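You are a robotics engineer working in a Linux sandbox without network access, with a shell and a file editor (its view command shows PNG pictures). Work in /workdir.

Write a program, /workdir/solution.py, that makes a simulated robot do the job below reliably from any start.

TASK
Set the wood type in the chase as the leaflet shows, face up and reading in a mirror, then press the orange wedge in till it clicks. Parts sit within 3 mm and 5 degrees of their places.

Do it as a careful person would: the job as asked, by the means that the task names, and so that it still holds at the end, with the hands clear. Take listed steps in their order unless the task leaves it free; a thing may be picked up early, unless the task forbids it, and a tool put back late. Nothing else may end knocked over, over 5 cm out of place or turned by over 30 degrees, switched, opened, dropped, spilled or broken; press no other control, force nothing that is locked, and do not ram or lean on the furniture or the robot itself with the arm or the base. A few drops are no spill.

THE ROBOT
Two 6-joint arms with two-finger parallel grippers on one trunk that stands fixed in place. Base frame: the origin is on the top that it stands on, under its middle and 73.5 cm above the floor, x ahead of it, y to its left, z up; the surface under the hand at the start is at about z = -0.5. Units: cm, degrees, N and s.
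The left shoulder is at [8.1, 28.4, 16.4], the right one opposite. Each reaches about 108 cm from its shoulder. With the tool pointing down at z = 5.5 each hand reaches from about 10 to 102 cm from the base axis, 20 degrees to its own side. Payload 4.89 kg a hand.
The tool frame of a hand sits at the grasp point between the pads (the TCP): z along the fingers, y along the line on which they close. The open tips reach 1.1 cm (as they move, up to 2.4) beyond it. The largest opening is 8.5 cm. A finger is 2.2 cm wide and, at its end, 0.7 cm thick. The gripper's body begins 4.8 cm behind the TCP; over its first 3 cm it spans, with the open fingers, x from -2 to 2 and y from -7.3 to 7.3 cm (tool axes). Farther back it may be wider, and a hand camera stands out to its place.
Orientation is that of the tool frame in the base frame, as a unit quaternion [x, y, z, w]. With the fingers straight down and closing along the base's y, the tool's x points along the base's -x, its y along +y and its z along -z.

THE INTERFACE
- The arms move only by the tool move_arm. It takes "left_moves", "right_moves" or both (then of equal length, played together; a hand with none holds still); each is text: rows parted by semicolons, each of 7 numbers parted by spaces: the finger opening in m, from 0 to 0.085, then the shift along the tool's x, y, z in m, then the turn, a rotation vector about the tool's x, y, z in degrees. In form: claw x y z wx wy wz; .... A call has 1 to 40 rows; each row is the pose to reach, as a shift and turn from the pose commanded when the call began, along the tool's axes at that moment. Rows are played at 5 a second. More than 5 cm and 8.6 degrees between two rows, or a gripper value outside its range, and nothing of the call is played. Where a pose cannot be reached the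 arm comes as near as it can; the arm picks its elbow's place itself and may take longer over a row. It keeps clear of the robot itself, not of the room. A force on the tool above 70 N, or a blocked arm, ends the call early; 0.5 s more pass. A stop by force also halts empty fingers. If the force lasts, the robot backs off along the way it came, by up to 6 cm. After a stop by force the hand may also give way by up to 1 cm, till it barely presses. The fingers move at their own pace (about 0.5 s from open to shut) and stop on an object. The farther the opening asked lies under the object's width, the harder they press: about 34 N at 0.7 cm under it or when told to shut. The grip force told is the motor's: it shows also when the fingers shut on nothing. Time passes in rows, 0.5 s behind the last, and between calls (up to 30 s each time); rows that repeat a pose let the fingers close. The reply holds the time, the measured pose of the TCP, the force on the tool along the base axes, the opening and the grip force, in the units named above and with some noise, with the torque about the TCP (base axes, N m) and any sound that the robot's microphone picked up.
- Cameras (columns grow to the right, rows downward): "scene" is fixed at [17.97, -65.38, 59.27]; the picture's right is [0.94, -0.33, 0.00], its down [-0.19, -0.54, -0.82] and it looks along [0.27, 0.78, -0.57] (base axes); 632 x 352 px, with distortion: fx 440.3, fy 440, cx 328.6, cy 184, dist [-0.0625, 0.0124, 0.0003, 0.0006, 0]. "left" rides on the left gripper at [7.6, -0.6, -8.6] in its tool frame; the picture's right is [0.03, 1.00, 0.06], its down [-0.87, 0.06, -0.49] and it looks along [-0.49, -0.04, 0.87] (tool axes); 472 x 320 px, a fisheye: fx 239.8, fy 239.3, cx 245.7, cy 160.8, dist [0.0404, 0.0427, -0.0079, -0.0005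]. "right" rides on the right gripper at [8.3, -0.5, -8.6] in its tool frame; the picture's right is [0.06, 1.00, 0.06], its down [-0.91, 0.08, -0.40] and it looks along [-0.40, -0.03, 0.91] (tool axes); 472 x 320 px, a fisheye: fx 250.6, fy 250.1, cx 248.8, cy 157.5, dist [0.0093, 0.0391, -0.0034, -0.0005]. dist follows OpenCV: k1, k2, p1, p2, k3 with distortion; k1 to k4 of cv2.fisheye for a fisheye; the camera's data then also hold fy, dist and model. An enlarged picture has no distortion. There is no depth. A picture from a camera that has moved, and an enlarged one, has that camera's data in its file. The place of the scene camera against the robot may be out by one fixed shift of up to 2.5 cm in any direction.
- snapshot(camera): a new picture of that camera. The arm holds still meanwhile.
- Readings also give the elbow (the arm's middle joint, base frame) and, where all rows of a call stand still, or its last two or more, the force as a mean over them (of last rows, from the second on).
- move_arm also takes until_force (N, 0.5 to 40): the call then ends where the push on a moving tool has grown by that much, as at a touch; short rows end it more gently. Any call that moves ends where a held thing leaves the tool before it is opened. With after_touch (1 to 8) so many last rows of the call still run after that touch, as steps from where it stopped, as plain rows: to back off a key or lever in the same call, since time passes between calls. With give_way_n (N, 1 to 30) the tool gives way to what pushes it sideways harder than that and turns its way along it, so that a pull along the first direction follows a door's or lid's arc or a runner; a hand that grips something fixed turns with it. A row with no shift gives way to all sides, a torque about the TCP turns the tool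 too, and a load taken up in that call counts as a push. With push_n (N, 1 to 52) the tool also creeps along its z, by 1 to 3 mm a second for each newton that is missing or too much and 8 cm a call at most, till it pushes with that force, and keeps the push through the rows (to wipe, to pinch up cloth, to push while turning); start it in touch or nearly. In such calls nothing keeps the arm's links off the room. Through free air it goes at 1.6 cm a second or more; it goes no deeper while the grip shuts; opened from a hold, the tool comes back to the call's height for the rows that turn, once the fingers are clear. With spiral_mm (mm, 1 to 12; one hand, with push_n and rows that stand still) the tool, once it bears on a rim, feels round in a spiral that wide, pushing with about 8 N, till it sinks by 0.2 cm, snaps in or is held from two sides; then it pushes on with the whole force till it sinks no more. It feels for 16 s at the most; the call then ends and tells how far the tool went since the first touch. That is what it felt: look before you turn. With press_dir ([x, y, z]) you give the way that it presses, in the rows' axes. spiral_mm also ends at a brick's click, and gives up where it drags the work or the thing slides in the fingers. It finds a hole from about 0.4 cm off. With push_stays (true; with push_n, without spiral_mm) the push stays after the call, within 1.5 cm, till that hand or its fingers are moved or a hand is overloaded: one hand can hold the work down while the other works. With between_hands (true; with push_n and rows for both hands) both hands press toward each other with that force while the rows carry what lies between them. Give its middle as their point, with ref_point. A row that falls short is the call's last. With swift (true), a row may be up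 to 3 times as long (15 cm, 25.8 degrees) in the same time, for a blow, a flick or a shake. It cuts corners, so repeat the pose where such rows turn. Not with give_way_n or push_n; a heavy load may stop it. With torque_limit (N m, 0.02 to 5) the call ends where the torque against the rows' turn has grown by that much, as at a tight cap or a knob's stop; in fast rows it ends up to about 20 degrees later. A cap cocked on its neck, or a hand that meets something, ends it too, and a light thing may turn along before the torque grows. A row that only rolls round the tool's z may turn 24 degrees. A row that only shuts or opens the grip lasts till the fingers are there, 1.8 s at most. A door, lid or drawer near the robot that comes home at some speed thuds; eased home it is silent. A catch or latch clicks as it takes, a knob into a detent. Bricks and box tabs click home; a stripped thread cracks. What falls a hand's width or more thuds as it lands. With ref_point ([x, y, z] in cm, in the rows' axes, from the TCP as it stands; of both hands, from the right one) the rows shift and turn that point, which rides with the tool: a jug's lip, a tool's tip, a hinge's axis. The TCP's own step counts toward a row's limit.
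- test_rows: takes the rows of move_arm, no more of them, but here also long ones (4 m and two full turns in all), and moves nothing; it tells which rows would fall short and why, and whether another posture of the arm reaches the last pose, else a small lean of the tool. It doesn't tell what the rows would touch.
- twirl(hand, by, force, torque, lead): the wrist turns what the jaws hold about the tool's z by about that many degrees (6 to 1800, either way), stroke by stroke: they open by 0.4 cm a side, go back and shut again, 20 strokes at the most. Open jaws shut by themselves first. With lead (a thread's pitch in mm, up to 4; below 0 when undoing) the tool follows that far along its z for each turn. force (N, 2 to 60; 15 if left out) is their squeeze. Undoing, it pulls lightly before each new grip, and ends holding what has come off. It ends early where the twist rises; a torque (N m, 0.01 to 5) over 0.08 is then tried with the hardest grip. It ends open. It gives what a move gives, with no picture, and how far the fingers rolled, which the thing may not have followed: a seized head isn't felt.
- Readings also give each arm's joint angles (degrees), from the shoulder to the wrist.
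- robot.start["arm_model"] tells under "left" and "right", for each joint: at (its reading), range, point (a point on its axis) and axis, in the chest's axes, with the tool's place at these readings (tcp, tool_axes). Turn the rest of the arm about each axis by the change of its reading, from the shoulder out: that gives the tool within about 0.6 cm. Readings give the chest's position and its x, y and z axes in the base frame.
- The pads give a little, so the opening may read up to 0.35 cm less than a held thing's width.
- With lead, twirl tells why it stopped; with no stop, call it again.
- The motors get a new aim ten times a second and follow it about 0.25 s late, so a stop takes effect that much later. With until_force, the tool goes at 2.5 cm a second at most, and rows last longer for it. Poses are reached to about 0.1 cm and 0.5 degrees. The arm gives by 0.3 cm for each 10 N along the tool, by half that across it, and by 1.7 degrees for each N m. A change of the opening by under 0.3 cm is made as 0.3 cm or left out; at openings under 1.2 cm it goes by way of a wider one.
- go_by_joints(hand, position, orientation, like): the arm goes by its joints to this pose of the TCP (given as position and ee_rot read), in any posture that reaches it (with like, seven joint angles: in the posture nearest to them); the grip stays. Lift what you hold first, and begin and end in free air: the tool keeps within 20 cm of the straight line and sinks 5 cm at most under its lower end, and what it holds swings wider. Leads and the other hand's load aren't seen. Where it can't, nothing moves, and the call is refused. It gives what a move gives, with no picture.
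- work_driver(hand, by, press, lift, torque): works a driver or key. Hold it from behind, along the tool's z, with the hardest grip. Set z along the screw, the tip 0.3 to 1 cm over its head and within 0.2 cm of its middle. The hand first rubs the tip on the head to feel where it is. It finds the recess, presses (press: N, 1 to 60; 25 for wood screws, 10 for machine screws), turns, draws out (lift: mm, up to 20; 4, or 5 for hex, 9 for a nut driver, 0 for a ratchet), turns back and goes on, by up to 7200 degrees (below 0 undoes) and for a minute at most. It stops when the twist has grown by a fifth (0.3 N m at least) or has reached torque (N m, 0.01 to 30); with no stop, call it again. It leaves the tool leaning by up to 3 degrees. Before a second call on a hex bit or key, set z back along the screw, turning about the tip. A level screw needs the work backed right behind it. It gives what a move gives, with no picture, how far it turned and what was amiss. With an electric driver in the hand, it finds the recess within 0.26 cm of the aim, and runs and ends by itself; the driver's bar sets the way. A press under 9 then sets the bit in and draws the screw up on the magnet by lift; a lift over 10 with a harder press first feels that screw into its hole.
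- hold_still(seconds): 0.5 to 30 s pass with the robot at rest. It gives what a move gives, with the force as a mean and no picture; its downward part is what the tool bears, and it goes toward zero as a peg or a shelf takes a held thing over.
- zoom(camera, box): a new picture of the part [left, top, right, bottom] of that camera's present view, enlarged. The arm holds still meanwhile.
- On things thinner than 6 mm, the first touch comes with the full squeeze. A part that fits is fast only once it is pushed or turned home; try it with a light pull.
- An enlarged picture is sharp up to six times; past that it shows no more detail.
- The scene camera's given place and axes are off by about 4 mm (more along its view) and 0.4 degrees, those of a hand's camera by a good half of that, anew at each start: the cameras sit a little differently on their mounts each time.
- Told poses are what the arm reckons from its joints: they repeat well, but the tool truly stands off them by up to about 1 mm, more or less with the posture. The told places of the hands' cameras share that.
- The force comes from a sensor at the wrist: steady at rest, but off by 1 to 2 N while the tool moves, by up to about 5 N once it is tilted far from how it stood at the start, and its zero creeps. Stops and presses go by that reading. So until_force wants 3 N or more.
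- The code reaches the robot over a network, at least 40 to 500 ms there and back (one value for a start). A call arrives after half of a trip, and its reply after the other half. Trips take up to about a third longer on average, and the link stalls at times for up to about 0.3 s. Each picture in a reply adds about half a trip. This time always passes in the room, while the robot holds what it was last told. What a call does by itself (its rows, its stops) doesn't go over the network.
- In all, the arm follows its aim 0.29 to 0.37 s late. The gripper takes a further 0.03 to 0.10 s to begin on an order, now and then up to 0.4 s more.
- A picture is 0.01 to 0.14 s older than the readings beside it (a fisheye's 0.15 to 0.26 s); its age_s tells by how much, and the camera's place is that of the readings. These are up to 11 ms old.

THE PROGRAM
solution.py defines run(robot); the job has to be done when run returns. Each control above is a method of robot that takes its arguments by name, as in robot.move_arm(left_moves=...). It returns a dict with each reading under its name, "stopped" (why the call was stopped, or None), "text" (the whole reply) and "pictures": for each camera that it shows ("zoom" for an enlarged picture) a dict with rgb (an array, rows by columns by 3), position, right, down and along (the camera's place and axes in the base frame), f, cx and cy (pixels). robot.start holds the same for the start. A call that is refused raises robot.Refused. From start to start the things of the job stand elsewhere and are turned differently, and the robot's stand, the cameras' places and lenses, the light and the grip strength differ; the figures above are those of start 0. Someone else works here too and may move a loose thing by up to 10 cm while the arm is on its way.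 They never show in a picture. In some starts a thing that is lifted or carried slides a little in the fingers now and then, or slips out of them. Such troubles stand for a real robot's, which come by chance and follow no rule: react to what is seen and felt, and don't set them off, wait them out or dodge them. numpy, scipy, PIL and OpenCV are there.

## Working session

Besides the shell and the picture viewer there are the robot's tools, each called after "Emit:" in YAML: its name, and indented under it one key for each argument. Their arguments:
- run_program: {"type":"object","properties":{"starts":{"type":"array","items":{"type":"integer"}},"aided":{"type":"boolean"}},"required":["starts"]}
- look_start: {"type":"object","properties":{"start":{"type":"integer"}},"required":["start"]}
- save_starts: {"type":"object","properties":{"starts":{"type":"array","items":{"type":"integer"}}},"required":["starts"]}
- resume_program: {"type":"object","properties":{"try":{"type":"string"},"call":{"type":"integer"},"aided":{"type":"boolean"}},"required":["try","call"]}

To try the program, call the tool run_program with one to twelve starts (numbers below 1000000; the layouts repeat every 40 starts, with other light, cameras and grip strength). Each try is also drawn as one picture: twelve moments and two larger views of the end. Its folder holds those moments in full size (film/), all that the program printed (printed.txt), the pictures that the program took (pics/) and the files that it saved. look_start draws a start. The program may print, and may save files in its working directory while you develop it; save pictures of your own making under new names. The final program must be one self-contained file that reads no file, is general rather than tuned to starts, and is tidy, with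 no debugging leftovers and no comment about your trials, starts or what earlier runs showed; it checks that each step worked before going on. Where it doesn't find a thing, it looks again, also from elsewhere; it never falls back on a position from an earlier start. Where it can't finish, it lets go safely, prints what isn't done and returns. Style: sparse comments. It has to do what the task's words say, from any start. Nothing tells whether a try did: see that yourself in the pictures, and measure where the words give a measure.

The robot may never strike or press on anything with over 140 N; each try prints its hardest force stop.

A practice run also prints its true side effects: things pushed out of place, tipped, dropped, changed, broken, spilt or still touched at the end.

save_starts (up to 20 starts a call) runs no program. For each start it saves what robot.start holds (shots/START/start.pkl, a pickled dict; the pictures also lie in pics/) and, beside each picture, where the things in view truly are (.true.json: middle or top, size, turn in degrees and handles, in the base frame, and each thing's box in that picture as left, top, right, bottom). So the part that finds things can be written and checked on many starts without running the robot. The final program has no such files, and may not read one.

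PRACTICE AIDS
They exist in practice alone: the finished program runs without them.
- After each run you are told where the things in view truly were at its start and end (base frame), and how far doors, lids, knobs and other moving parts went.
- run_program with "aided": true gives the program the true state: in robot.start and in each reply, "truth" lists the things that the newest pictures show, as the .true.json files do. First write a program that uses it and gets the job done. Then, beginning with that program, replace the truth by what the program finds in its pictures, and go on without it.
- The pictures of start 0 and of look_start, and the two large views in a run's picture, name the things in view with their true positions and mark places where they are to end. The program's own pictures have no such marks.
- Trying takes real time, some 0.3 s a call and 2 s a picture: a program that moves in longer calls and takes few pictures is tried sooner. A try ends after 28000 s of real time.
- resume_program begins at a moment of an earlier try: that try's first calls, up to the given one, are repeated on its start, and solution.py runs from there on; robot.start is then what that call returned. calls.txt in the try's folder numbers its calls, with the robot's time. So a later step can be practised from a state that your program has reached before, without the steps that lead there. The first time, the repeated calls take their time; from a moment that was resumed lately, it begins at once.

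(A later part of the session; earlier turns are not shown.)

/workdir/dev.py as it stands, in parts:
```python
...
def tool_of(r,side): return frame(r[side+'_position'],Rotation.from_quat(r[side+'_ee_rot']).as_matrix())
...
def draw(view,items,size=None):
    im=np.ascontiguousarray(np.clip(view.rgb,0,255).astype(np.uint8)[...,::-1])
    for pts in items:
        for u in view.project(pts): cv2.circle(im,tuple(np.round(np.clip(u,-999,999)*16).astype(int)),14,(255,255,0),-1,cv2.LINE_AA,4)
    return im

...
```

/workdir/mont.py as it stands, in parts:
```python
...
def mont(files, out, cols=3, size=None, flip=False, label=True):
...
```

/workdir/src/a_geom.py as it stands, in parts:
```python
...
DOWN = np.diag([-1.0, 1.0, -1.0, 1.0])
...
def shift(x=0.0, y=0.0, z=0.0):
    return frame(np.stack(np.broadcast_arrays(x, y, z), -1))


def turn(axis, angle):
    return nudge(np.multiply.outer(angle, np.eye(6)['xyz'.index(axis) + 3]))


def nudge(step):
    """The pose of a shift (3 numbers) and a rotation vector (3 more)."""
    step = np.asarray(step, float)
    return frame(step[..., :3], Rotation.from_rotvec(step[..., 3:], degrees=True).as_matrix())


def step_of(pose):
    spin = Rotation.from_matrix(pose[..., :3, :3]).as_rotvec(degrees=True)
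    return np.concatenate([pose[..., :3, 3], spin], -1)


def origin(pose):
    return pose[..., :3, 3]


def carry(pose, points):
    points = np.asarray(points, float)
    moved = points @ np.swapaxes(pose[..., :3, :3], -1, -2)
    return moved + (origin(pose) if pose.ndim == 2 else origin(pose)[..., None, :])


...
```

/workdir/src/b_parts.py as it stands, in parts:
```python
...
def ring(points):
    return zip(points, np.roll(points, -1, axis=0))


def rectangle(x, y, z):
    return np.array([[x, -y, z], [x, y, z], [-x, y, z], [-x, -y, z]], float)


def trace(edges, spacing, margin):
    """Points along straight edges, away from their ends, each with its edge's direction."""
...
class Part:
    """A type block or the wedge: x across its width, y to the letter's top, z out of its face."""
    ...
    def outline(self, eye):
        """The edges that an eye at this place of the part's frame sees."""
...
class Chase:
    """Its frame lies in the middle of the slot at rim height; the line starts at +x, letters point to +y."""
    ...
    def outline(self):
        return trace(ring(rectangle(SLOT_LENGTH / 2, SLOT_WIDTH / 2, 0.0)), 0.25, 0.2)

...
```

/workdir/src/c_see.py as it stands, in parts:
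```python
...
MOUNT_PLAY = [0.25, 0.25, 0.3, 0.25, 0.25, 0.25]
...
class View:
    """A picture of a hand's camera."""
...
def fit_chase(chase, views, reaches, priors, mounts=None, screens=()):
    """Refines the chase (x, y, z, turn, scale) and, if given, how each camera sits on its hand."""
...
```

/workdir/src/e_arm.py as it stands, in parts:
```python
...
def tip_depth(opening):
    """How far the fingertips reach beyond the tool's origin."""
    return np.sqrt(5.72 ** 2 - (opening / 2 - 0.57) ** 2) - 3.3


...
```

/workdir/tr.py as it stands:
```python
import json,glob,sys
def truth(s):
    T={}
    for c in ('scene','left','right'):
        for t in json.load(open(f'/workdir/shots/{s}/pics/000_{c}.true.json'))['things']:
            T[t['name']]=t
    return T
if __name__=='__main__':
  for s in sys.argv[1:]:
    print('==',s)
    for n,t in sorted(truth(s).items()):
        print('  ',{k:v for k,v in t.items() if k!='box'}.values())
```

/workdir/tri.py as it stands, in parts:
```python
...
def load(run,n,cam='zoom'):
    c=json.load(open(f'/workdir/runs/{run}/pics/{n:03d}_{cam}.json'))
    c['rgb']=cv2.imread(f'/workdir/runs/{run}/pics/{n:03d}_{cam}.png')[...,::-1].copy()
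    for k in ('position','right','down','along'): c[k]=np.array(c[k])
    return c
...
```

```bash
cd /workdir && cat src/g_job.py
```

```text
# ---------------------------------------------------------------- the job

STATIONS = ((0, 38, 30, 0), (0, 38, 30, 25), (1, 36, -20, 0), (1, 38, -2, 25))
SURVEY_HEIGHT = 37.0


def log(*items):  #DEV
    print(*[np.round(i, 2).tolist() if isinstance(i, (np.ndarray, float, np.floating)) else i for i in items])  #DEV


class Job(Planner):
    def __init__(self, robot):
        super().__init__(robot)
        self.finder = None
        self.wide_views, self.cleared = [], []
        self.arrow = 0.0

    # ------------------------------------------------------------ moving

    def travel(self, arm, goal, opening, park=None, part=None, grip=None, floor=-np.inf):
        """Brings a hand to a pose, after sending the other arm to the given park."""
        other = self.other(arm)
        if park is not None and norm(origin(other.aim) - origin(park)) > 1.0:
            if self.route(other, park, other.opening, arm.aim) is None:
                self.travel(arm, arm.park(PARKS[0]), opening, None, part, grip)
            self.travel(other, park, other.opening)
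        rows = self.route(arm, goal, opening, other.aim, part, grip, floor)
        if rows is None:
            raise Trouble(f'no clear way for the {arm.side} arm')
        stopped = arm.play(rows, opening)
        if stopped or norm(origin(arm.pose) - origin(goal)) > 0.7:
            log('SHORT', arm.side, stopped, origin(arm.pose), origin(goal), arm.reply['text'][-300:])  #DEV
            arm.aim = arm.pose
            raise Trouble(f'the {arm.side} arm did not get through')

    def park_for(self, arm, poses):
        """The other arm's first park that leaves room for the most of these poses, and which those are."""
        options = [(park, self.clearance(arm, poses, 8.5, park) > 0.5) for park in self.parks(self.other(arm))]
        return max(options, key=lambda option: option[1].sum())

    # ------------------------------------------------------------ finding things

    def find_chase(self, arm, wide):
        score, guess = spot_chase(wide)
        if score > 0.45:
            view = arm.zoom_at(origin(guess.pose), 14.5)
            if view.shows(carry(guess.pose, guess.outline()[0])).all():
                chase, support = fit_chase(guess, [view], (0.8, 0.5, 0.3, 0.15), [1, 0.5, 0.15, 3, 0.05])
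                log('chase', arm.side, score, support, origin(chase.pose), chase.scale)  #DEV
                if support > 0.85 and 0.8 < chase.scale < 1.2:
                    self.adopt_chase(chase, [view])

    def adopt_chase(self, chase, views):
        """Takes over a fitted chase, turned so that its line starts at the arrow."""
        evidence = sum(arrow_evidence(chase, view) for view in views) + 10 * chase.pose[0, 1]
        self.chase = Chase(chase.pose @ turn('z', 180 * (evidence < 0)), chase.scale)
        self.finder = Finder(self.chase)
        for part in self.parts.values():
            part.rescale(self.chase)
        log('arrow', evidence)  #DEV

    def read(self, view):
        """Notes the loose parts in a picture and returns their names."""
        seen = self.finder.letters(view) + self.finder.wedges(view)
        names = set()
        for part in sorted(seen, key=lambda part: -part.score):
            old = self.parts.get(part.name)
            rivals = [other for other in self.parts.values()
                      if other is not old and norm(origin(other.pose) - origin(part.pose)) < 1.8]
            in_chase = box_distance(origin(part.pose), *self.chase.boxes()[0]) < 0.5
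            if in_chase or part.name in names or any(other.rank() > part.rank() for other in rivals):
                continue
            if old is None or (not old.seated and part.score > old.score):
                self.parts = {name: other for name, other in self.parts.items() if other not in rivals}
                self.parts[part.name] = part
                self.cleared.append(part.box())
                names.add(part.name)
        return names

    def map_room(self):
        self.room = Room(self.wide_views, self.chase, self.cleared, [arm.base for arm in self.arms])

    def survey(self):
        """Looks over the table from high up, above everything that stands on it."""
        for arm in self.arms:
            arm.line(shift(z=max(0.0, SURVEY_HEIGHT - arm.aim[2, 3])) @ arm.aim, opening=8.5)
        tiles = []
        for index, x, y, tilt in STATIONS:
            arm = self.arms[index]
            goal = shift(x, y, SURVEY_HEIGHT) @ turn('y', tilt) @ DOWN
            self.travel(arm, goal, 8.5, self.other(arm).park(PARKS[1 - index]), floor=SURVEY_HEIGHT)
            wide = arm.snapshot()
            self.wide_views.append(wide)
            side = 0.62 * wide.size[1]
            tiles += [arm.zoom([left, 0, left + side, side]) for left in np.linspace(0, wide.size[0] - side, 3)]
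            if self.chase is None:
                self.find_chase(arm, wide)
        if self.chase is None:
            raise Trouble('the chase was not found')
        for view in tiles:
            self.read(view)
        self.map_room()
        log('seen', {n: (round(p.score, 2), *np.round(p.pose[:2, 3], 1).tolist()) for n, p in self.parts.items()})  #DEV

    def look_at(self, point, variant=0):
        """Takes a close look at a place from wherever a hand's camera has a clear line to it."""
        self.daring = 0.0
        outward = bearing(point - min((arm.base for arm in self.arms), key=lambda base: norm(base - point)))
        spins = np.roll([0, 45, -45, 180, 90, -90, 135, -135], -variant)
        for tilt, arm in itertools.product((10, 28, 45), sorted(self.arms, key=lambda arm: arm.aim[2, 3])):
            poses = frame(point) @ turn('z', outward) @ turn('y', tilt) @ turn('z', spins) @ DOWN @ shift(-4, 0, -27)
            park, clear = self.park_for(arm, poses)
            for pose in poses[clear]:
                ray = np.c_[np.linspace(point + UP, origin(pose @ arm.bracket), 14), np.full(14, 1.0)]
                others = np.concatenate([*arm.links(pose[None])[0][:2], self.other(arm).body(park[None])], 1)
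                if min(gaps(ray, others)[0], gaps(ray, POLE)) > 0:
                    self.travel(arm, pose, 8.5, park)
                    self.wide_views.append(arm.snapshot())
                    view = arm.zoom_at(point, 14.0)
                    self.read(view)
                    self.map_room()
                    return view
        return None

    def search(self, name, last_place=None):
        """Looks for a part where it was last seen, then all round the chase."""
        log('search', name, last_place)  #DEV
        table = self.chase.table
        ring = [(0, 16), (0, -16), (22, 12), (-22, 12), (22, -12), (-22, -12), (38, 0), (-38, 0),
                (0, -30), (30, -28), (-30, -28), (0, 0)]
        places = [carry(self.chase.pose, [x, y, table - self.chase.pose[2, 3]]) for x, y in ring]
        if last_place is not None:
            last_place = np.array([*last_place[:2], table])
            places = [last_place] * 2 + sorted(places, key=lambda place: norm(place - last_place))
        else:
            places.sort(key=lambda place: -abs(place[1] - 5))
        for variant, place in enumerate(places * 2):
            if name not in self.parts and self.room.distance((place + 12 * UP)[None])[0] > 0:
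                self.look_at(place, 0 if variant % 2 == 0 else 3 * (1 + variant // len(places)))
        if name not in self.parts:
            raise Trouble(f'the {name} block was not found')

    def calibrate(self):
        """Measures the chase, and the setting hand's camera along with it, from several sides and by touch."""
        arm, chase = self.setter, self.chase
        spots = [(0, 90, 17), (0, -90, 17), (9, 180, 7), (9, 0, 7), (-9, 180, 7), (-9, 0, 7)]
        poses = np.array([chase.pose @ shift(x, 0, z) @ turn('z', spin) @ DOWN for x, spin, z in spots])
        park, clear = self.park_for(arm, poses)
        views = []
        for k in sorted(np.flatnonzero(clear), key=lambda k: arm.posture(poses[k])[5]):
            self.travel(arm, poses[k], 8.5, park)
            views.append(arm.zoom_at(carry(chase.pose, [spots[k][0], 0, 0]), 5.0 if spots[k][0] else 13.0))
        mounts = {}
        chase, _ = fit_chase(chase, views, (0.8, 0.5, 0.3), [0.5, 0.5, 0.3, 1, 0.03], mounts)
        pokes = chase.pose @ turn('z', np.array([0, 180])) @ shift(z=tip_depth(0)) @ DOWN
        poke = min(pokes, key=lambda pose: abs(arm.posture(pose)[5]))
        self.travel(arm, shift(z=3.0) @ poke, 0.0, park)
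        arm.line(shift(z=0.2) @ poke)
        if not arm.line(shift(z=-2.0) @ poke, 0.15, until_force=3.0):
            raise Trouble('the floor of the chase was not felt')
        floor = arm.pose[2, 3] - tip_depth(0)
        log('touch', floor, arm.reading('ft_force'), 'vision', chase.pose[2, 3] - SLOT_DEPTH * chase.scale)  #DEV
        arm.line(shift(z=5.0) @ poke, rest=0)
        chase.pose[2, 3] = floor + SLOT_DEPTH * chase.scale
        chase, support = fit_chase(chase, views, (0.6, 0.3, 0.15, 0.1), [0.3, 0.3, 0.003, 1, 0.02], mounts)
        if support < 0.7:
            raise Trouble('the chase could not be measured')
        arm.mount = mounts[arm.side]
        self.adopt_chase(chase, views)
        self.map_room()
        log('calibrated', arm.side, len(views), support, origin(chase.pose), bearing(chase.pose[:3, 0]), round(chase.scale, 4), 'table', chase.table, step_of(arm.mount))  #DEV

    def inspect(self, arm, part):
        """Measures a part from just above it. Returns it anew, or None if it is not there."""
        view = arm.zoom_at(origin(part.pose), 4.6)
        seen = self.finder.wedges(view) if part.name == 'wedge' else self.finder.letters(view)
        seen = [other for other in seen if other.name == part.name]
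        if not seen:
            return None
        best = max(seen, key=lambda other: other.score)
        if part.name in REVERSIBLE and best.pose[:3, 1] @ part.pose[:3, 1] < 0:
            best.pose = best.pose @ turn('z', 180)
        return best

    # ------------------------------------------------------------ handling

    def holds(self, arm, grip):
        return -0.5 < arm.reading('width') - grip.width < 0.25

    def pick(self, arm, part, grip):
        tool = part.pose @ grip.tool
        arm.line(tool @ shift(z=-2.6), rest=0)
        stopped = arm.line(tool, 0.5, until_force=6.0, rest=1)
        short = (inv(tool) @ arm.pose)[2, 3]
        if short > -0.5:
            arm.grip(grip.width - 1.0)
        log(' pick', stopped, step_of(inv(tool) @ arm.pose)[:3], 'w', arm.reading('width'), grip.width, arm.reading('gripper_force'), arm.reading('ft_force'))  #DEV
        if short <= -0.5 or not self.holds(arm, grip):
            self.failed.append((arm.side, tool))
            arm.grip(grip.open)
            arm.line(tool @ shift(z=-APPROACH))
            raise Trouble(f'the {part.name} block was not gripped')
        grip.tool = inv(part.pose) @ arm.pose
        arm.line(shift(z=LIFT) @ arm.aim, 1.2, rest=0)

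    def measure_hold(self, arm, part, grip):
        """Finds in a picture how the part sits in the fingers now."""
        if not self.holds(arm, grip):
            raise Lost(part, origin(arm.pose))
        pose = arm.pose @ inv(grip.tool)
        view = arm.zoom_at(origin(pose), 3.8)
        slips = lattice(around(0.6, 0.1), [0], around(0.8, 0.1), [0], around(15, 3), [0]).reshape(-1, 6)
        middle = frame(origin(pose), arm.pose[:3, :3])
        across = np.abs(np.round(grip.tool[:3, 1]))
        priors = [*(0.15 - 0.07 * across), *(0.5 + 2.5 * across)]
        seen, support = fit_part(view, part, middle @ nudge(slips) @ inv(middle) @ pose, priors, arm.fingers())
        log(' hold', support, step_of(inv(pose) @ seen), 'w', arm.reading('width'))  #DEV
        if support > 0.45:
            grip.tool = inv(seen) @ arm.pose
        return view

    def let_go(self, arm, grip):
        arm.grip(grip.width + 0.9)
        arm.line(shift(z=LIFT + 1.0) @ arm.aim, 1.5)

    def put_down(self, arm, part, grip, place):
        self.travel(arm, shift(z=LIFT) @ place @ grip.tool, arm.opening, None, part, grip)
        self.measure_hold(arm, part, grip)
        arm.line(shift(z=1.0) @ place @ grip.tool, 0.5, until_force=4.0, rest=0)
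        stopped = arm.line(shift(z=-0.6) @ place @ grip.tool, 0.2, until_force=3.0)
        part.pose = arm.pose @ inv(grip.tool)
        log(' put', stopped, step_of(inv(place) @ part.pose), arm.reading('ft_force'))  #DEV
        part.pose = place
        self.let_go(arm, grip)

    def insert(self, arm, part, grip):
        """Lowers the held part into the slot, a little short of the line, and slides it up to the line."""
        chase, depth = self.chase, SLOT_DEPTH * part.scale
        gap = 0.0 if part.name == 'wedge' else 0.7
        seat = chase.pose @ chase.seat(part.name)

        def tool_at(height, short=gap):
            return seat @ shift(-short, 0, height) @ grip.tool

        def offset():
            return origin(inv(seat) @ arm.pose @ inv(grip.tool))

        self.travel(arm, tool_at(LIFT - 0.8), arm.opening, None, part, grip)
        arm.line(tool_at(depth + 0.9), 0.5, until_force=4.0)
        view = self.measure_hold(arm, part, grip)
        log(' slot', *slot_check(self, view, arm, part, grip))  #DEV
        arm.line(tool_at(depth + 0.3), 0.5, until_force=4.0)
        log(' hover', offset())  #DEV
        stopped = arm.line(tool_at(0.1), 0.15, until_force=4.0)
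        log(' down', stopped, offset(), arm.reading('ft_force'), arm.reading('torque'))  #DEV
        if offset()[2] > depth - 0.3:
            arm.play(arm.aim, push_n=6.0, spiral_mm=3.0)
            log(' spiral', offset(), arm.reading('ft_force'), arm.reply['text'][-250:].replace('\n', '|'))  #DEV
            arm.aim = arm.pose
            arm.line(shift(z=0.1 - offset()[2]) @ arm.aim)
        if gap:
            stopped = arm.line(frame(seat[:3, 0] * (0.5 - offset()[0])) @ arm.aim, 0.12, until_force=5.0)
            log(' slide', stopped, offset(), arm.reading('ft_force'))  #DEV
        stopped = arm.line(shift(z=-0.5) @ arm.aim, 0.1, until_force=3.0)
        log(' floor', stopped, offset(), arm.reading('ft_force'))  #DEV
        self.let_go(arm, grip)
        view = arm.zoom_at(origin(seat), 4.6)
        guesses = seat @ shift(around(0.8, 0.05))
        screens = arm.fingers() + [other.box() for other in self.parts.values() if other.seated]
        part.pose, support = fit_part(view, part, guesses, [0.15, 0.08, 0.05, 0.5, 0.5, 1.5], screens)
        log(' seated', support, step_of(inv(seat) @ part.pose))  #DEV
        part.seated = True

    def advance(self, name):
        """One move of a part on its way to its seat."""
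        if name not in self.parts:
            self.search(name)
        part = self.parts[name]
        arm, park, grip, place = self.plan(part)
        log(name, arm.side, 'seat' if place is None else origin(place), 'at', origin(part.pose), 'tilt', np.degrees(np.arccos(min(1, -(part.pose @ grip.tool)[2, 2]))), 'dare', self.daring, 't', arm.reply['time_s'])  #DEV
        self.travel(arm, part.pose @ grip.tool @ shift(z=-APPROACH), grip.open, park)
        seen = self.inspect(arm, part)
        if seen is None:
            raise Lost(part, origin(part.pose))
        change = step_of(inv(part.pose) @ seen.pose)
        log(' inspect', seen.score, change)  #DEV
        part.pose = seen.pose
        if norm(change[:3]) > 1.0 or norm(change[3:]) > 12:
            return
        self.pick(arm, part, grip)
        if place is None:
            self.insert(arm, part, grip)
        else:
            self.put_down(arm, part, grip, place)

    def set_part(self, name):
        for _ in range(12):
            try:
                self.advance(name)
            except Lost as lost:
                log('LOST', name, lost.place)  #DEV
                del self.parts[name]
                self.search(name, lost.place)
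            if self.parts[name].seated:
                return
        raise Trouble(f'the {name} block could not be set')

    def press_wedge(self):
        arm, wedge = self.setter, self.parts['wedge']
        spin = 0 if arm.aim[:3, 0] @ wedge.pose[:3, 0] < 0 else 180
        seat = self.chase.pose @ self.chase.seat('wedge')
        home = seat @ shift(wedge.half[0] - 1.35, 0, wedge.half[2] + tip_depth(0)) @ turn('z', spin) @ DOWN
        arm.line(shift(z=3.0) @ home, opening=0.0, rest=3)
        stopped = arm.line(shift(z=-0.3) @ home, 0.3, until_force=3.0)
        log('press touch', stopped, origin(inv(home) @ arm.pose), arm.reading('ft_force'))  #DEV
        for k in range(12):
            arm.line(shift(z=-0.17) @ arm.aim)
            log('press', origin(inv(home) @ arm.pose), arm.reading('ft_force'), {k: v for k, v in arm.reply.items() if not k.startswith(('left', 'right', 'chest', 'text', 'pict'))})  #DEV
        arm.line(shift(z=7.0) @ home, opening=0.0)
        arm.grip(8.5)
        arm.zoom_at(origin(seat), 4.6)

    def work(self):
        self.survey()
        for name in LINE + ['wedge']:
            if name not in self.parts:
                self.search(name)
        self.choose_setter()
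        self.calibrate()
        for name in LINE + ['wedge']:
            self.set_part(name)
        self.press_wedge()


class Lost(Exception):
    def __init__(self, part, place):
        self.part, self.place = part, place


def slot_check(job, view, arm, part, grip):  #DEV
    screens = arm.fingers() + [(arm.pose @ inv(grip.tool), part.half + .1)] + [(p.pose, p.half + .15) for p in job.parts.values() if p.seated]  #DEV
    chase, support = fit_chase(job.chase, [view], (0.25, 0.12), [.1, .1, .001, .01, .0001], screens=screens)  #DEV
    return support, origin(inv(job.chase.pose) @ chase.pose)  #DEV


def run(robot):
    job = Job(robot)
    try:
        job.work()
    except Trouble as trouble:
        print('Not done:', trouble)
```

```bash
cd /workdir; ls runs; ls runs/014_start0 runs/014_start0/pics; cat runs/014_start0/printed.txt; cat runs/014_start0/calls.txt | cut -c1-160; cat dev.py; cat mont.py
```

```text
002_start1
004_start0
005_start0
007_start0
008_start12
008_start34
009_start0
010_start41
010_start42
010_start44
010_start45
010_start46
010_start50
010_start53
010_start57
010_start63
010_start65
010_start71
010_start78
011_start0
012_start0
013_start38
014_start0
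runs/014_start0:
calls.txt
film
film.png
pics
printed.txt
solution.py

runs/014_start0/pics:
000_left.json
000_left.png
000_right.json
000_right.png
000_scene.json
000_scene.png
006_left.json
006_left.png
007_zoom.json
007_zoom.png
008_zoom.json
008_zoom.png
009_zoom.json
009_zoom.png
010_zoom.json
010_zoom.png
013_left.json
013_left.png
014_zoom.json
014_zoom.png
015_zoom.json
015_zoom.png
016_zoom.json
016_zoom.png
020_right.json
020_right.png
021_zoom.json
021_zoom.png
022_zoom.json
022_zoom.png
023_zoom.json
023_zoom.png
026_right.json
026_right.png
027_zoom.json
027_zoom.png
028_zoom.json
028_zoom.png
029_zoom.json
029_zoom.png
035_zoom.json
035_zoom.png
037_zoom.json
037_zoom.png
040_zoom.json
040_zoom.png
043_zoom.json
043_zoom.png
045_zoom.json
045_zoom.png
048_zoom.json
048_zoom.png
059_zoom.json
059_zoom.png
069_zoom.json
069_zoom.png
077_zoom.json
077_zoom.png
081_zoom.json
081_zoom.png
chase left 0.8 1.0 [29.84, 3.67, 1.37] 0.99
arrow -79.8
seen {'heart': (0.95, 28.4, -16.0), 'T': (0.89, 18.3, 9.7), 'H': (0.89, 20.3, 0.8), 'wedge': (np.float64(0.85), 43.3, 14.9), 'K': (0.86, 36.6, -5.9), 'N': (0.86, 34.5, -16.8), 'L': (0.85, 41.5, -27.5), 'U': (0.77, 45.4, -16.3), 'A': (0.94, 30.4, 28.6), 'Y': (0.89, 26.7, 21.7), 'E': (0.79, 40.0, 30.4), 'O': (0.84, 19.8, 22.5)}
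touch 0.3 [0.5, -0.3, 0.6] vision 0.9
arrow 315.71
calibrated left 6 0.99 [30.02, 3.17, 1.3] -91.26 1.0 table -0.57 [-0.25, -0.06, -0.14, -0.24, -0.09, -0.21]
T left seat at [18.3, 9.71, 0.58] tilt 0.0 dare 0.0 t 107.8
 inspect 0.84 [-0.01, 0.38, -0.03, -0.0, -0.0, -0.46]
 pick None [-0.06, 0.02, 0.08] w 3.0 3.0 30.6 [0.3, 0.3, 0.3]
 hold 0.95 [0.4, 0.11, -0.44, 0.06, -2.52, 0.11] w 3.0
 slot 1.0 [-0.0, 0.02, -0.0]
 hover [-0.7, 0.01, 1.32]
 down None [-0.68, 0.06, 0.02] [0.7, 0.1, 0.3] [0.0, 0.01, 0.03]
 slide None [0.35, 0.09, 0.13] [2.9, 4.5, 0.4]
 floor None [0.34, 0.07, -0.4] [2.3, 4.5, 1.8]
 seated 0.82 [-0.09, -0.03, -0.06, -0.32, 0.03, -0.02]
H left seat at [20.27, 0.77, 0.58] tilt 0.0 dare 0.0 t 145.2
 inspect 0.8 [0.17, 0.31, -0.08, -0.0, -0.0, 0.45]
 pick None [0.05, 0.03, -0.01] w 1.99 3.0 0.1 [0.3, 0.0, 0.2]
Not done: the H block was not gripped
1 1.6 s move_arm
2 3.6 s move_arm
3 8.2 s move_arm
4 11.4 s move_arm
5 11.6 s snapshot
6 11.8 s zoom
7 12.1 s zoom
8 12.3 s zoom
9 14.6 s zoom
10 17.6 s move_arm
11 17.7 s snapshot
12 18.0 s zoom
13 18.4 s zoom
14 18.8 s zoom
15 21.9 s move_arm
16 26.1 s move_arm
17 26.3 s snapshot
18 26.5 s zoom
19 26.8 s zoom
20 27.1 s zoom
21 30.2 s move_arm
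22 30.3 s snapshot
23 30.6 s zoom
24 30.9 s zoom
25 31.1 s zoom
26 63.9 s move_arm
27 67.9 s move_arm
28 71.8 s move_arm
29 71.9 s zoom
30 76.7 s move_arm
31 76.8 s zoom
32 79.9 s move_arm
33 80.1 s zoom
34 84.8 s move_arm
35 85.0 s zoom
36 89.5 s move_arm
37 89.7 s zoom
38 92.8 s move_arm
39 93.0 s zoom
40 97.5 s move_arm
41 101.3 s move_arm
42 102.7 s move_arm
43 106.4 s move_arm
44 107.8 s move_arm
45 111.8 s move_arm
46 115.1 s move_arm
47 115.2 s zoom
48 116.4 s move_arm
49 118.6 s move_arm
50 120.4 s move_arm
51 122.0 s move_arm
52 125.4 s move_arm
53 128.6 s move_arm
54 130.6 s move_arm
55 130.8 s zoom
56 132.3 s move_arm
57 135.3 s move_arm
58 138.5 s move_arm
59 140.9 s move_arm
60 143.2 s move_arm
61 145.2 s move_arm
62 145.3 s zoom
63 149.3 s move_arm
64 153.0 s move_arm
65 153.2 s zoom
66 154.3 s move_arm
67 156.5 s move_arm
68 158.3 s move_arm
69 160.2 s move_arm
70 161.8 s move_arm
import glob,pickle,time,sys,json
exec(''.join(open(f).read() for f in sorted(glob.glob('/workdir/src/[a-e]_*.py'))))
from tr import truth
from mont import mont
def tool_of(r,side): return frame(r[side+'_position'],Rotation.from_quat(r[side+'_ee_rot']).as_matrix())
def survey(s):
    st,D=pickle.load(open(f'/workdir/runs/010_start{s}/survey.pkl','rb'))
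    W=[View(r['pictures'][side],side) for side,r in D if 'zoom' not in r['pictures']]
    Z=[View(r['pictures']['zoom'],side) for side,r in D if 'zoom' in r['pictures']]
    return st,W,Z
def tparts(s):
    o={}
    for n,t in truth(s%40).items():
        k={'heart type block':'heart','lock wedge':'wedge'}.get(n) or (n.split()[1].upper() if n.startswith('letter') else None)
        if k: o[k]=t
    return o
SURV=(41,42,44,45,46,50,53,57,63,65,71,78)
def draw(view,items,size=None):
    im=np.ascontiguousarray(np.clip(view.rgb,0,255).astype(np.uint8)[...,::-1])
    for pts in items:
        for u in view.project(pts): cv2.circle(im,tuple(np.round(np.clip(u,-999,999)*16).astype(int)),14,(255,255,0),-1,cv2.LINE_AA,4)
    return im

def tchase(s):
    T=tparts(s); sc=np.mean([T[n]['size'][1]+T[n]['size'][0] for n in LINE if n in T])/np.mean([3+WIDTHS[n] for n in LINE if n in T])
    table=np.mean([T[n]['foot_top_z'][0] for n in LINE if n in T])
    return Chase(shift(30,0,table+RIM_HEIGHT*sc),sc)
np.set_printoptions(legacy='1.25',suppress=True,precision=3,linewidth=170)
import cv2, numpy as np, sys, glob
def mont(files, out, cols=3, size=None, flip=False, label=True):
    ims=[]
    for f in files:
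        im=cv2.imread(f) if isinstance(f,str) else f
        if flip: im=np.ascontiguousarray(im[::-1,::-1])
        if size: 
            s=size/max(im.shape[:2]); im=cv2.resize(im,None,fx=s,fy=s,interpolation=cv2.INTER_CUBIC if s>1 else cv2.INTER_AREA)
        if isinstance(f,str) and label: cv2.putText(im,f.split('/')[-1][:-4],(3,14),0,0.5,(255,255,0),1)
        ims.append(im)
    h=max(i.shape[0] for i in ims); w=max(i.shape[1] for i in ims)
    rows=(len(ims)+cols-1)//cols
    M=np.zeros((rows*h,cols*w,3),np.uint8)
    for k,i in enumerate(ims): M[k//cols*h:k//cols*h+i.shape[0],k%cols*w:k%cols*w+i.shape[1]]=i
    cv2.imwrite(out,M)
if __name__=='__main__':
    mont(sys.argv[5:],sys.argv[1],int(sys.argv[2]),int(sys.argv[3]),int(sys.argv[4]))
```

```bash
cd /workdir && python3 mont.py v/m.png 2 640 0 runs/014_start0/pics/{059,069,077,081}_zoom.png; cat runs/014_start0/pics/069_zoom.json; python3 -c "
import cv2; print(cv2.imread('runs/014_start0/pics/069_zoom.png').shape)"
```

```text
{"position": [29.45, 1.83, 14.15], "right": [0.998, 0.0206, -0.0592], "down": [0.0469, -0.8713, 0.4884], "along": [-0.0416, -0.4903, -0.8706], "f": 789.1, "cx": 162.6, "cy": 133.8, "age_s": 0.239}(472, 472, 3)
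```

View /workdir/v/m.png

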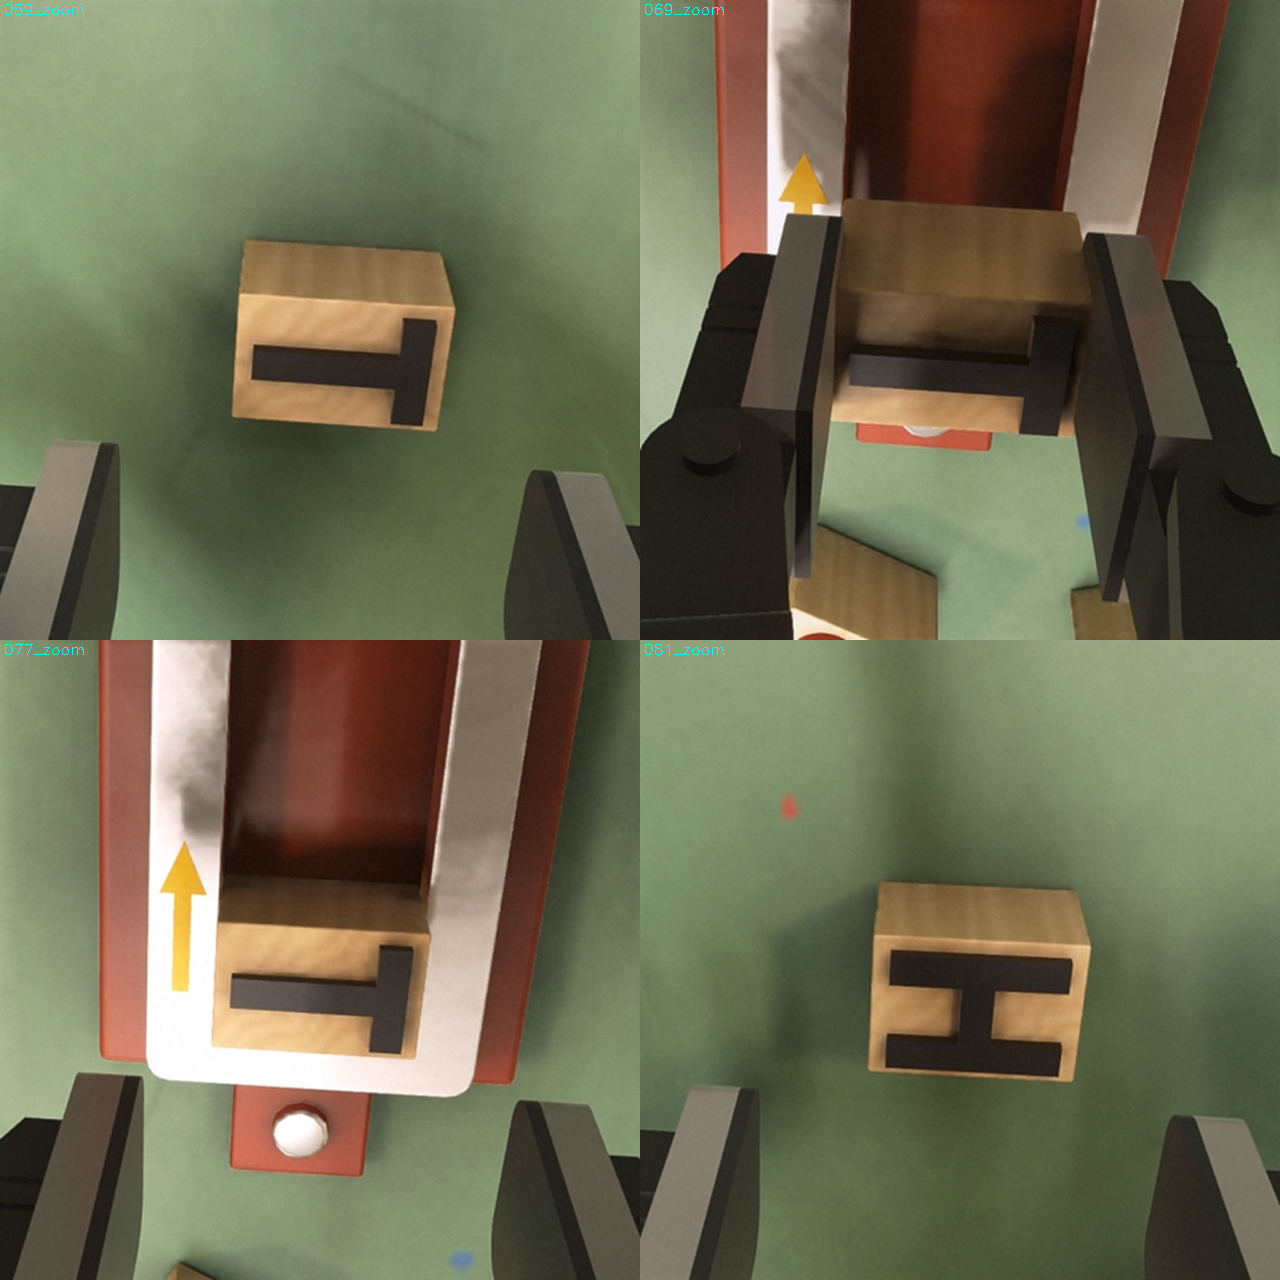

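```bash
cd /workdir && cat tr.py; python3 - <<'E'
import json
for k in ('left','scene'):
    try:
        d=json.load(open(f'shots/0/pics/000_{k}.true.json'))
    except Exception as e:
        import glob; print(glob.glob('shots/0/*'),glob.glob('shots/0/*/*')); break
    print(k,json.dumps(d)[:2500])
E
for n in 035 037 040 043 045 048 059 069 077 081; do cat runs/014_start0/pics/${n}_zoom.json; echo; done
```

```text
import json,glob,sys
def truth(s):
    T={}
    for c in ('scene','left','right'):
        for t in json.load(open(f'/workdir/shots/{s}/pics/000_{c}.true.json'))['things']:
            T[t['name']]=t
    return T
if __name__=='__main__':
  for s in sys.argv[1:]:
    print('==',s)
    for n,t in sorted(truth(s).items()):
        print('  ',{k:v for k,v in t.items() if k!='box'}.values())
left {"time_s": 0.0, "things": [{"name": "letter t type block", "centre": [18.0, 9.9, 0.7], "size": [2.0, 3.0, 2.3], "yaw": 50.0, "tilt": 0, "foot_top_z": [-0.5, 1.8]}, {"name": "letter h type block", "centre": [20.0, 1.0, 0.7], "size": [2.2, 3.0, 2.3], "yaw": -100.0, "tilt": 0, "foot_top_z": [-0.5, 1.8]}, {"name": "letter a type block", "centre": [30.5, 28.2, 0.7], "size": [2.3, 3.0, 2.3], "yaw": -50.0, "tilt": 0, "foot_top_z": [-0.5, 1.8], "box": [198, -116, 229, -85]}, {"name": "letter n type block", "centre": [34.4, -16.6, 0.7], "size": [2.3, 3.0, 2.3], "yaw": 19.0, "tilt": 0, "foot_top_z": [-0.5, 1.8], "box": [-14, -43, 17, -9]}, {"name": "letter k type block", "centre": [36.4, -5.6, 0.7], "size": [2.2, 3.0, 2.3], "yaw": 14.0, "tilt": 0, "foot_top_z": [-0.5, 1.8], "box": [21, -46, 54, -14]}, {"name": "heart type block", "centre": [28.3, -15.8, 0.7], "size": [2.7, 3.0, 2.3], "yaw": 62.0, "tilt": 0, "foot_top_z": [-0.5, 1.8], "box": [-16, -76, 21, -35]}, {"name": "letter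 y type block", "centre": [26.9, 21.3, 0.7], "size": [2.1, 3.0, 2.3], "yaw": -56.0, "tilt": 0, "foot_top_z": [-0.5, 1.8], "box": [150, -133, 188, -100]}, {"name": "letter o type block", "centre": [19.5, 22.8, 0.7], "size": [2.4, 3.0, 2.3], "yaw": -113.0, "tilt": 0, "foot_top_z": [-0.5, 1.8]}, {"name": "letter u type block", "centre": [45.3, -16.1, 0.7], "size": [2.1, 3.0, 2.3], "yaw": 36.0, "tilt": 0, "foot_top_z": [-0.5, 1.8], "box": [-2, 12, 21, 38]}, {"name": "lock wedge", "centre": [43.6, 14.4, 0.3], "size": [1.6, 3.0, 2.3], "yaw": -39.0, "tilt": 90, "foot_top_z": [-0.5, 1.1], "box": [117, -26, 145, 2]}, {"name": "type leaflet", "centre": [61.7, 0.0, 11.8], "size": [39.0, 17.9, 24.7], "yaw": -87.0, "tilt": 0, "foot_top_z": [-0.5, 24.2], "box": [-54, 34, 177, 198]}, {"name": "letter l type block", "centre": [41.3, -27.3, 0.6], "size": [1.8, 3.0, 2.2], "yaw": -107.0, "tilt": 0, "foot_top_z": [-0.5, 1.7], "box": [-33, 3, -10, 32]}, {"name": "letter e type block", "centre": [40.3, 30.1, 0.7], "size": [2.1, 3.2, 2.4], "yaw": -54.0, "tilt": 0, "foot_top_z": [-0.5, 1.9], "box": [210, -55, 238, -25]}, {"name": "yellow ribbon spool", "centre": [35.2, -33.7, 3.5], "size": [5.7, 5.7, 2.4], "yaw": 119.0, "tilt": 90, "foot_top_z": [0.6, 6.3]}, {"name": "blue ribbon spool", "centre": [37.8, -38.3, 3.3], "size": [5.5, 5.5, 1.8], "yaw": -61.0, "tilt": 90, "foot_top_z": [0.6, 6.1]}, {"name": "spool rest", "centre": [38.0, -38.6, 0.5], "size": [15.9, 6.7, 1.9], "yaw": -61.0, "tilt": 0, "foot_top_z": [-0.5,
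scene {"time_s": 0.0, "things": [{"name": "letter t type block", "centre": [18.0, 9.9, 0.7], "size": [2.0, 3.0, 2.3], "yaw": 50.0, "tilt": 0, "foot_top_z": [-0.5, 1.8], "box": [208, 207, 227, 223]}, {"name": "letter h type block", "centre": [20.0, 1.0, 0.7], "size": [2.2, 3.0, 2.3], "yaw": -100.0, "tilt": 0, "foot_top_z": [-0.5, 1.8], "box": [224, 232, 242, 248]}, {"name": "letter a type block", "centre": [30.5, 28.2, 0.7], "size": [2.3, 3.0, 2.3], "yaw": -50.0, "tilt": 0, "foot_top_z": [-0.5, 1.8], "box": [251, 154, 266, 169]}, {"name": "letter n type block", "centre": [34.4, -16.6, 0.7], "size": [2.3, 3.0, 2.3], "yaw": 19.0, "tilt": 0, "foot_top_z": [-0.5, 1.8], "box": [321, 274, 342, 297]}, {"name": "letter k type block", "centre": [36.4, -5.6, 0.7], "size": [2.2, 3.0, 2.3], "yaw": 14.0, "tilt": 0, "foot_top_z": [-0.5, 1.8], "box": [314, 233, 331, 253]}, {"name": "heart type block", "centre": [28.3, -15.8, 0.7], "size": [2.7, 3.0, 2.3], "yaw": 62.0, "tilt": 0, "foot_top_z": [-0.5, 1.8], "box": [285, 281, 307, 302]}, {"name": "letter y type block", "centre": [26.9, 21.3, 0.7], "size": [2.1, 3.0, 2.3], "yaw": -56.0, "tilt": 0, "foot_top_z": [-0.5, 1.8], "box": [241, 171, 257, 187]}, {"name": "letter o type block", "centre": [19.5, 22.8, 0.7], "size": [2.4, 3.0, 2.3], "yaw": -113.0, "tilt": 0, "foot_top_z": [-0.5, 1.8], "box": [209, 174, 225, 188]}, {"name": "letter u type block", "centre": [45.3, -16.1, 0.7], "size": [2.1, 3.0, 2.3], "yaw": 36.0, "tilt": 0, "foot_top_z": [-0.5, 1.8], "box": [377, 258, 397, 280]}, {"name": "lock wedge", "centre": [43.6, 14.4, 0.3], "size": [1.6, 3.0, 2.3], "yaw": -39.0, "tilt": 90, "foot_top_z": [-0.5, 1.1], "box": [318, 175, 331, 188]}, {"name": "type leaflet", "centre": [61.7, 0.0, 11.8], "size": [39.0, 17.9, 24.7], "yaw": -87.0, "tilt":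 0, "foot_top_z": [-0.5, 24.2], "box": [350, 65, 532, 276]}, {"name": "letter l type block", "centre": [41.3, -27.3, 0.6], "size": [1.8, 3.0, 2.2], "yaw": -107.0, "tilt": 0, "foot_top_z": [-0.5, 1.7], "box": [383, 314, 405, 331]}, {"name": "letter e type block", "centre": [40.3, 30.1, 0.7], "size": [2.1, 3.2, 2.4], "yaw": -54.0, "tilt": 0, "foot_top_z": [-0.5, 1.9], "box": [287, 144, 301, 159]}, {"name": "yellow ribbon spool", "centre": [35.2, -33.7, 3.5], "size": [5.7, 5.7, 2.4], "yaw": 119.0, "tilt": 90, "foot_top_z": [0.6, 6.3], "box": [357, 334, 395, 374]}, {"name": "blue ribbon spool", "centre": [37.8, -38.3, 3.3], "size": [5.5, 5.5, 1.8], "yaw": -61.0, "tilt": 90, "foot_top_z": [0.6, 6.1]
{"position": [37.32, 3.88, 27.05], "right": [0.0029, -0.9983, -0.0591], "down": [-0.8719, -0.0314, 0.4886], "along": [-0.4896, 0.0501, -0.8705], "f": 392.1, "cx": 201.4, "cy": 336.3, "age_s": 0.23}
{"position": [29.68, 20.17, 16.88], "right": [0.9979, 0.012, -0.0642], "down": [0.042, -0.8712, 0.489], "along": [-0.05, -0.4907, -0.87], "f": 760.3, "cx": 176.2, "cy": 286.7, "age_s": 0.239}
{"position": [29.2, 2.23, 16.99], "right": [0.9985, 0.0029, -0.0547], "down": [0.0291, -0.8749, 0.4834], "along": [-0.0464, -0.4843, -0.8737], "f": 766.9, "cx": 177.5, "cy": 281.5, "age_s": 0.242}
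{"position": [22.4, 3.41, 26.97], "right": [-0.0084, 0.9979, -0.063], "down": [0.8759, 0.0378, 0.481], "along": [0.4825, -0.0511, -0.8744], "f": 389.9, "cx": 198.0, "cy": 335.1, "age_s": 0.241}
{"position": [30.38, 5.15, 17.06], "right": [-0.9983, -0.0035, -0.058], "down": [-0.0314, 0.8734, 0.4861], "along": [0.0489, 0.4872, -0.8719], "f": 766.9, "cx": 179.3, "cy": 288.8, "age_s": 0.226}
{"position": [30.04, -12.89, 16.9], "right": [-0.998, -0.0142, -0.0611], "down": [-0.0421, 0.8732, 0.4855], "along": [0.0464, 0.4871, -0.8721], "f": 760.3, "cx": 176.2, "cy": 283.2, "age_s": 0.253}
{"position": [13.6, 3.31, 17.15], "right": [-0.7857, 0.615, -0.0663], "down": [0.5138, 0.7086, 0.4837], "along": [0.3444, 0.346, -0.8727], "f": 898.9, "cx": 150.8, "cy": 294.6, "age_s": 0.252}
{"position": [29.45, 1.83, 14.15], "right": [0.998, 0.0206, -0.0592], "down": [0.0469, -0.8713, 0.4884], "along": [-0.0416, -0.4903, -0.8706], "f": 789.1, "cx": 162.6, "cy": 133.8, "age_s": 0.239}
{"position": [29.36, 0.5, 18.36], "right": [0.9981, 0.0141, -0.0592], "down": [0.0392, -0.8934, 0.4476], "along": [-0.0467, -0.449, -0.8923], "f": 898.9, "cx": 155.0, "cy": 290.3, "age_s": 0.251}
{"position": [19.38, -6.95, 17.08], "right": [-0.9858, 0.1559, -0.0615], "down": [0.1073, 0.8688, 0.4833], "along": [0.1289, 0.4699, -0.8733], "f": 898.0, "cx": 151.0, "cy": 298.5, "age_s": 0.244}
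```

```bash
cd /workdir && cat > t11.py <<'E'
from dev import *
import sys
def load(run,n,side='left'):
    f=glob.glob(f'/workdir/runs/{run}/pics/{n:03d}_*.json')[0]
    d=json.load(open(f)); d['rgb']=cv2.imread(f[:-5]+'.png')[...,::-1]
    return View(d,side)
if __name__=='__main__':
    run='014_start0'
    V=[load(run,n) for n in (35,37,40,43,45,48)]
    for z0,pz in ((1.37,0.3),(1.37,1.0),(1.30,0.003)):
      for mp in ([0.25,0.25,0.3,.25,.25,.25],[.5,.5,1.0,.5,.5,.5]):
        MOUNT_PLAY[:]=mp
        ch=Chase(shift(29.9,3.3,z0)@turn('z',-91.2),1.0)
        m={}
        for it in range(2):
            for v in V: v.told=v.told
            ch2,sup=fit_chase(ch,V,(0.8,0.5,0.3,0.15,0.1),[.5,.5,pz,1,.03],m)
            break
        print(z0,pz,mp[2],sup,origin(ch2.pose),ch2.scale,step_of(m['left']))
    ims=[draw(v,[carry(ch2.pose,ch2.scale*ch2.outline()[0])]) for v in V]
    mont(ims,'v/m.png',3,None)
E
python3 t11.py
```

```text
1.37 0.3 0.3 1.0 [30.025  3.17   1.702] 1.0004933884514824 [-0.271  0.132 -0.494 -0.236 -0.103 -0.202]
1.37 0.3 1.0 0.9985380116959064 [30.026  3.17   2.067] 1.000863285557487 [-0.294  0.302 -0.83  -0.258 -0.104 -0.196]
1.37 1.0 0.3 0.9927325581395349 [30.025  3.17   1.928] 1.0006399433907514 [-0.286  0.239 -0.698 -0.244 -0.103 -0.199]
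1.37 1.0 1.0 0.9941860465116279 [30.03   3.172  3.371] 1.0015155469232682 [-0.369  0.928 -1.992 -0.281 -0.123 -0.178]
1.3 0.003 0.3 0.9617563739376771 [30.023  3.17   1.3  ] 1.0003908041795784 [-0.25  -0.063 -0.138 -0.234 -0.094 -0.21 ]
1.3 0.003 1.0 0.998533724340176 [30.023  3.17   1.3  ] 1.0004720416250845 [-0.25  -0.065 -0.143 -0.242 -0.095 -0.209]
```

View /workdir/v/m.png

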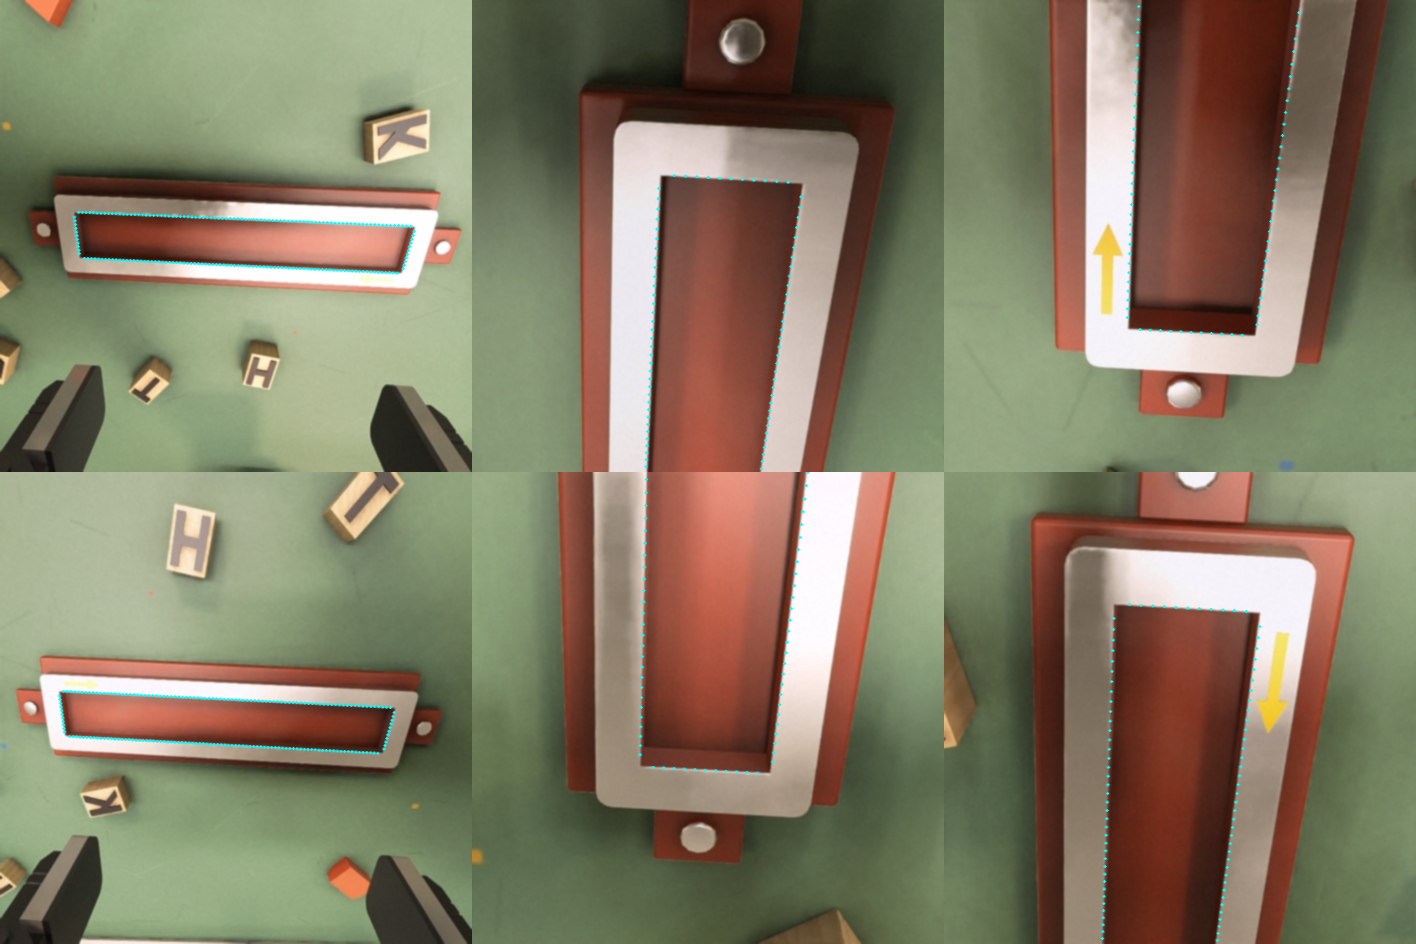

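```bash
cd /workdir && cat > t12.py <<'E'
from t11 import *
run='014_start0'
mount=nudge([-0.25,-0.063,-0.138,-0.234,-0.094,-0.21])
v=load(run,69).mount(mount)
st=pickle.load(open('shots/0/start.pkl','rb'))
br=inv(tool_of(st,'left'))@View(st['pictures']['left'],'left').told
tool=v.told@inv(br)
print(step_of(tool)[:3])
part=Part('T',1.0)
width=3.0
g=shift(min(0,1-1.4),0,1.15-1.08+tip_depth(3))@turn('z',180)@DOWN
print(g)
ims=[]
for spin in (0,180):
    g=shift(min(0,1-1.4),0,1.15-1.08+tip_depth(3))@turn('z',spin)@DOWN
    pose=tool@inv(g)
    if pose[1,0]>0: continue
    fingers=[(tool @ shift(0, side * (width / 2 + 0.75), tip_depth(width) - 3.0), np.array([1.25, 0.82, 3.1])) for side in (1,-1)]
    for st_ in ([0]*6,[0.4,0.11,-0.44,0.06,-2.52,0.11]):
        p=pose@nudge(st_)
        pts,_=part.outline(carry(inv(p),v.eye))
        fp=[carry(f,trace(ring(rectangle(1.1,.4,z)),.2,.05)[0]+[0,-.35*sd,0]) for (f,h),sd in zip(fingers,(1,-1)) for z in (3.0,)]
        ims.append(draw(v,[carry(p,pts)]+fp))
mont(ims,'v/m.png',2,800)
E
python3 t12.py
```

```text
[29.89  -5.755  5.576]
[[ 1.    -0.     0.    -0.4  ]
 [-0.    -1.     0.     0.   ]
 [ 0.     0.    -1.     2.414]
 [ 0.     0.     0.     1.   ]]
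```

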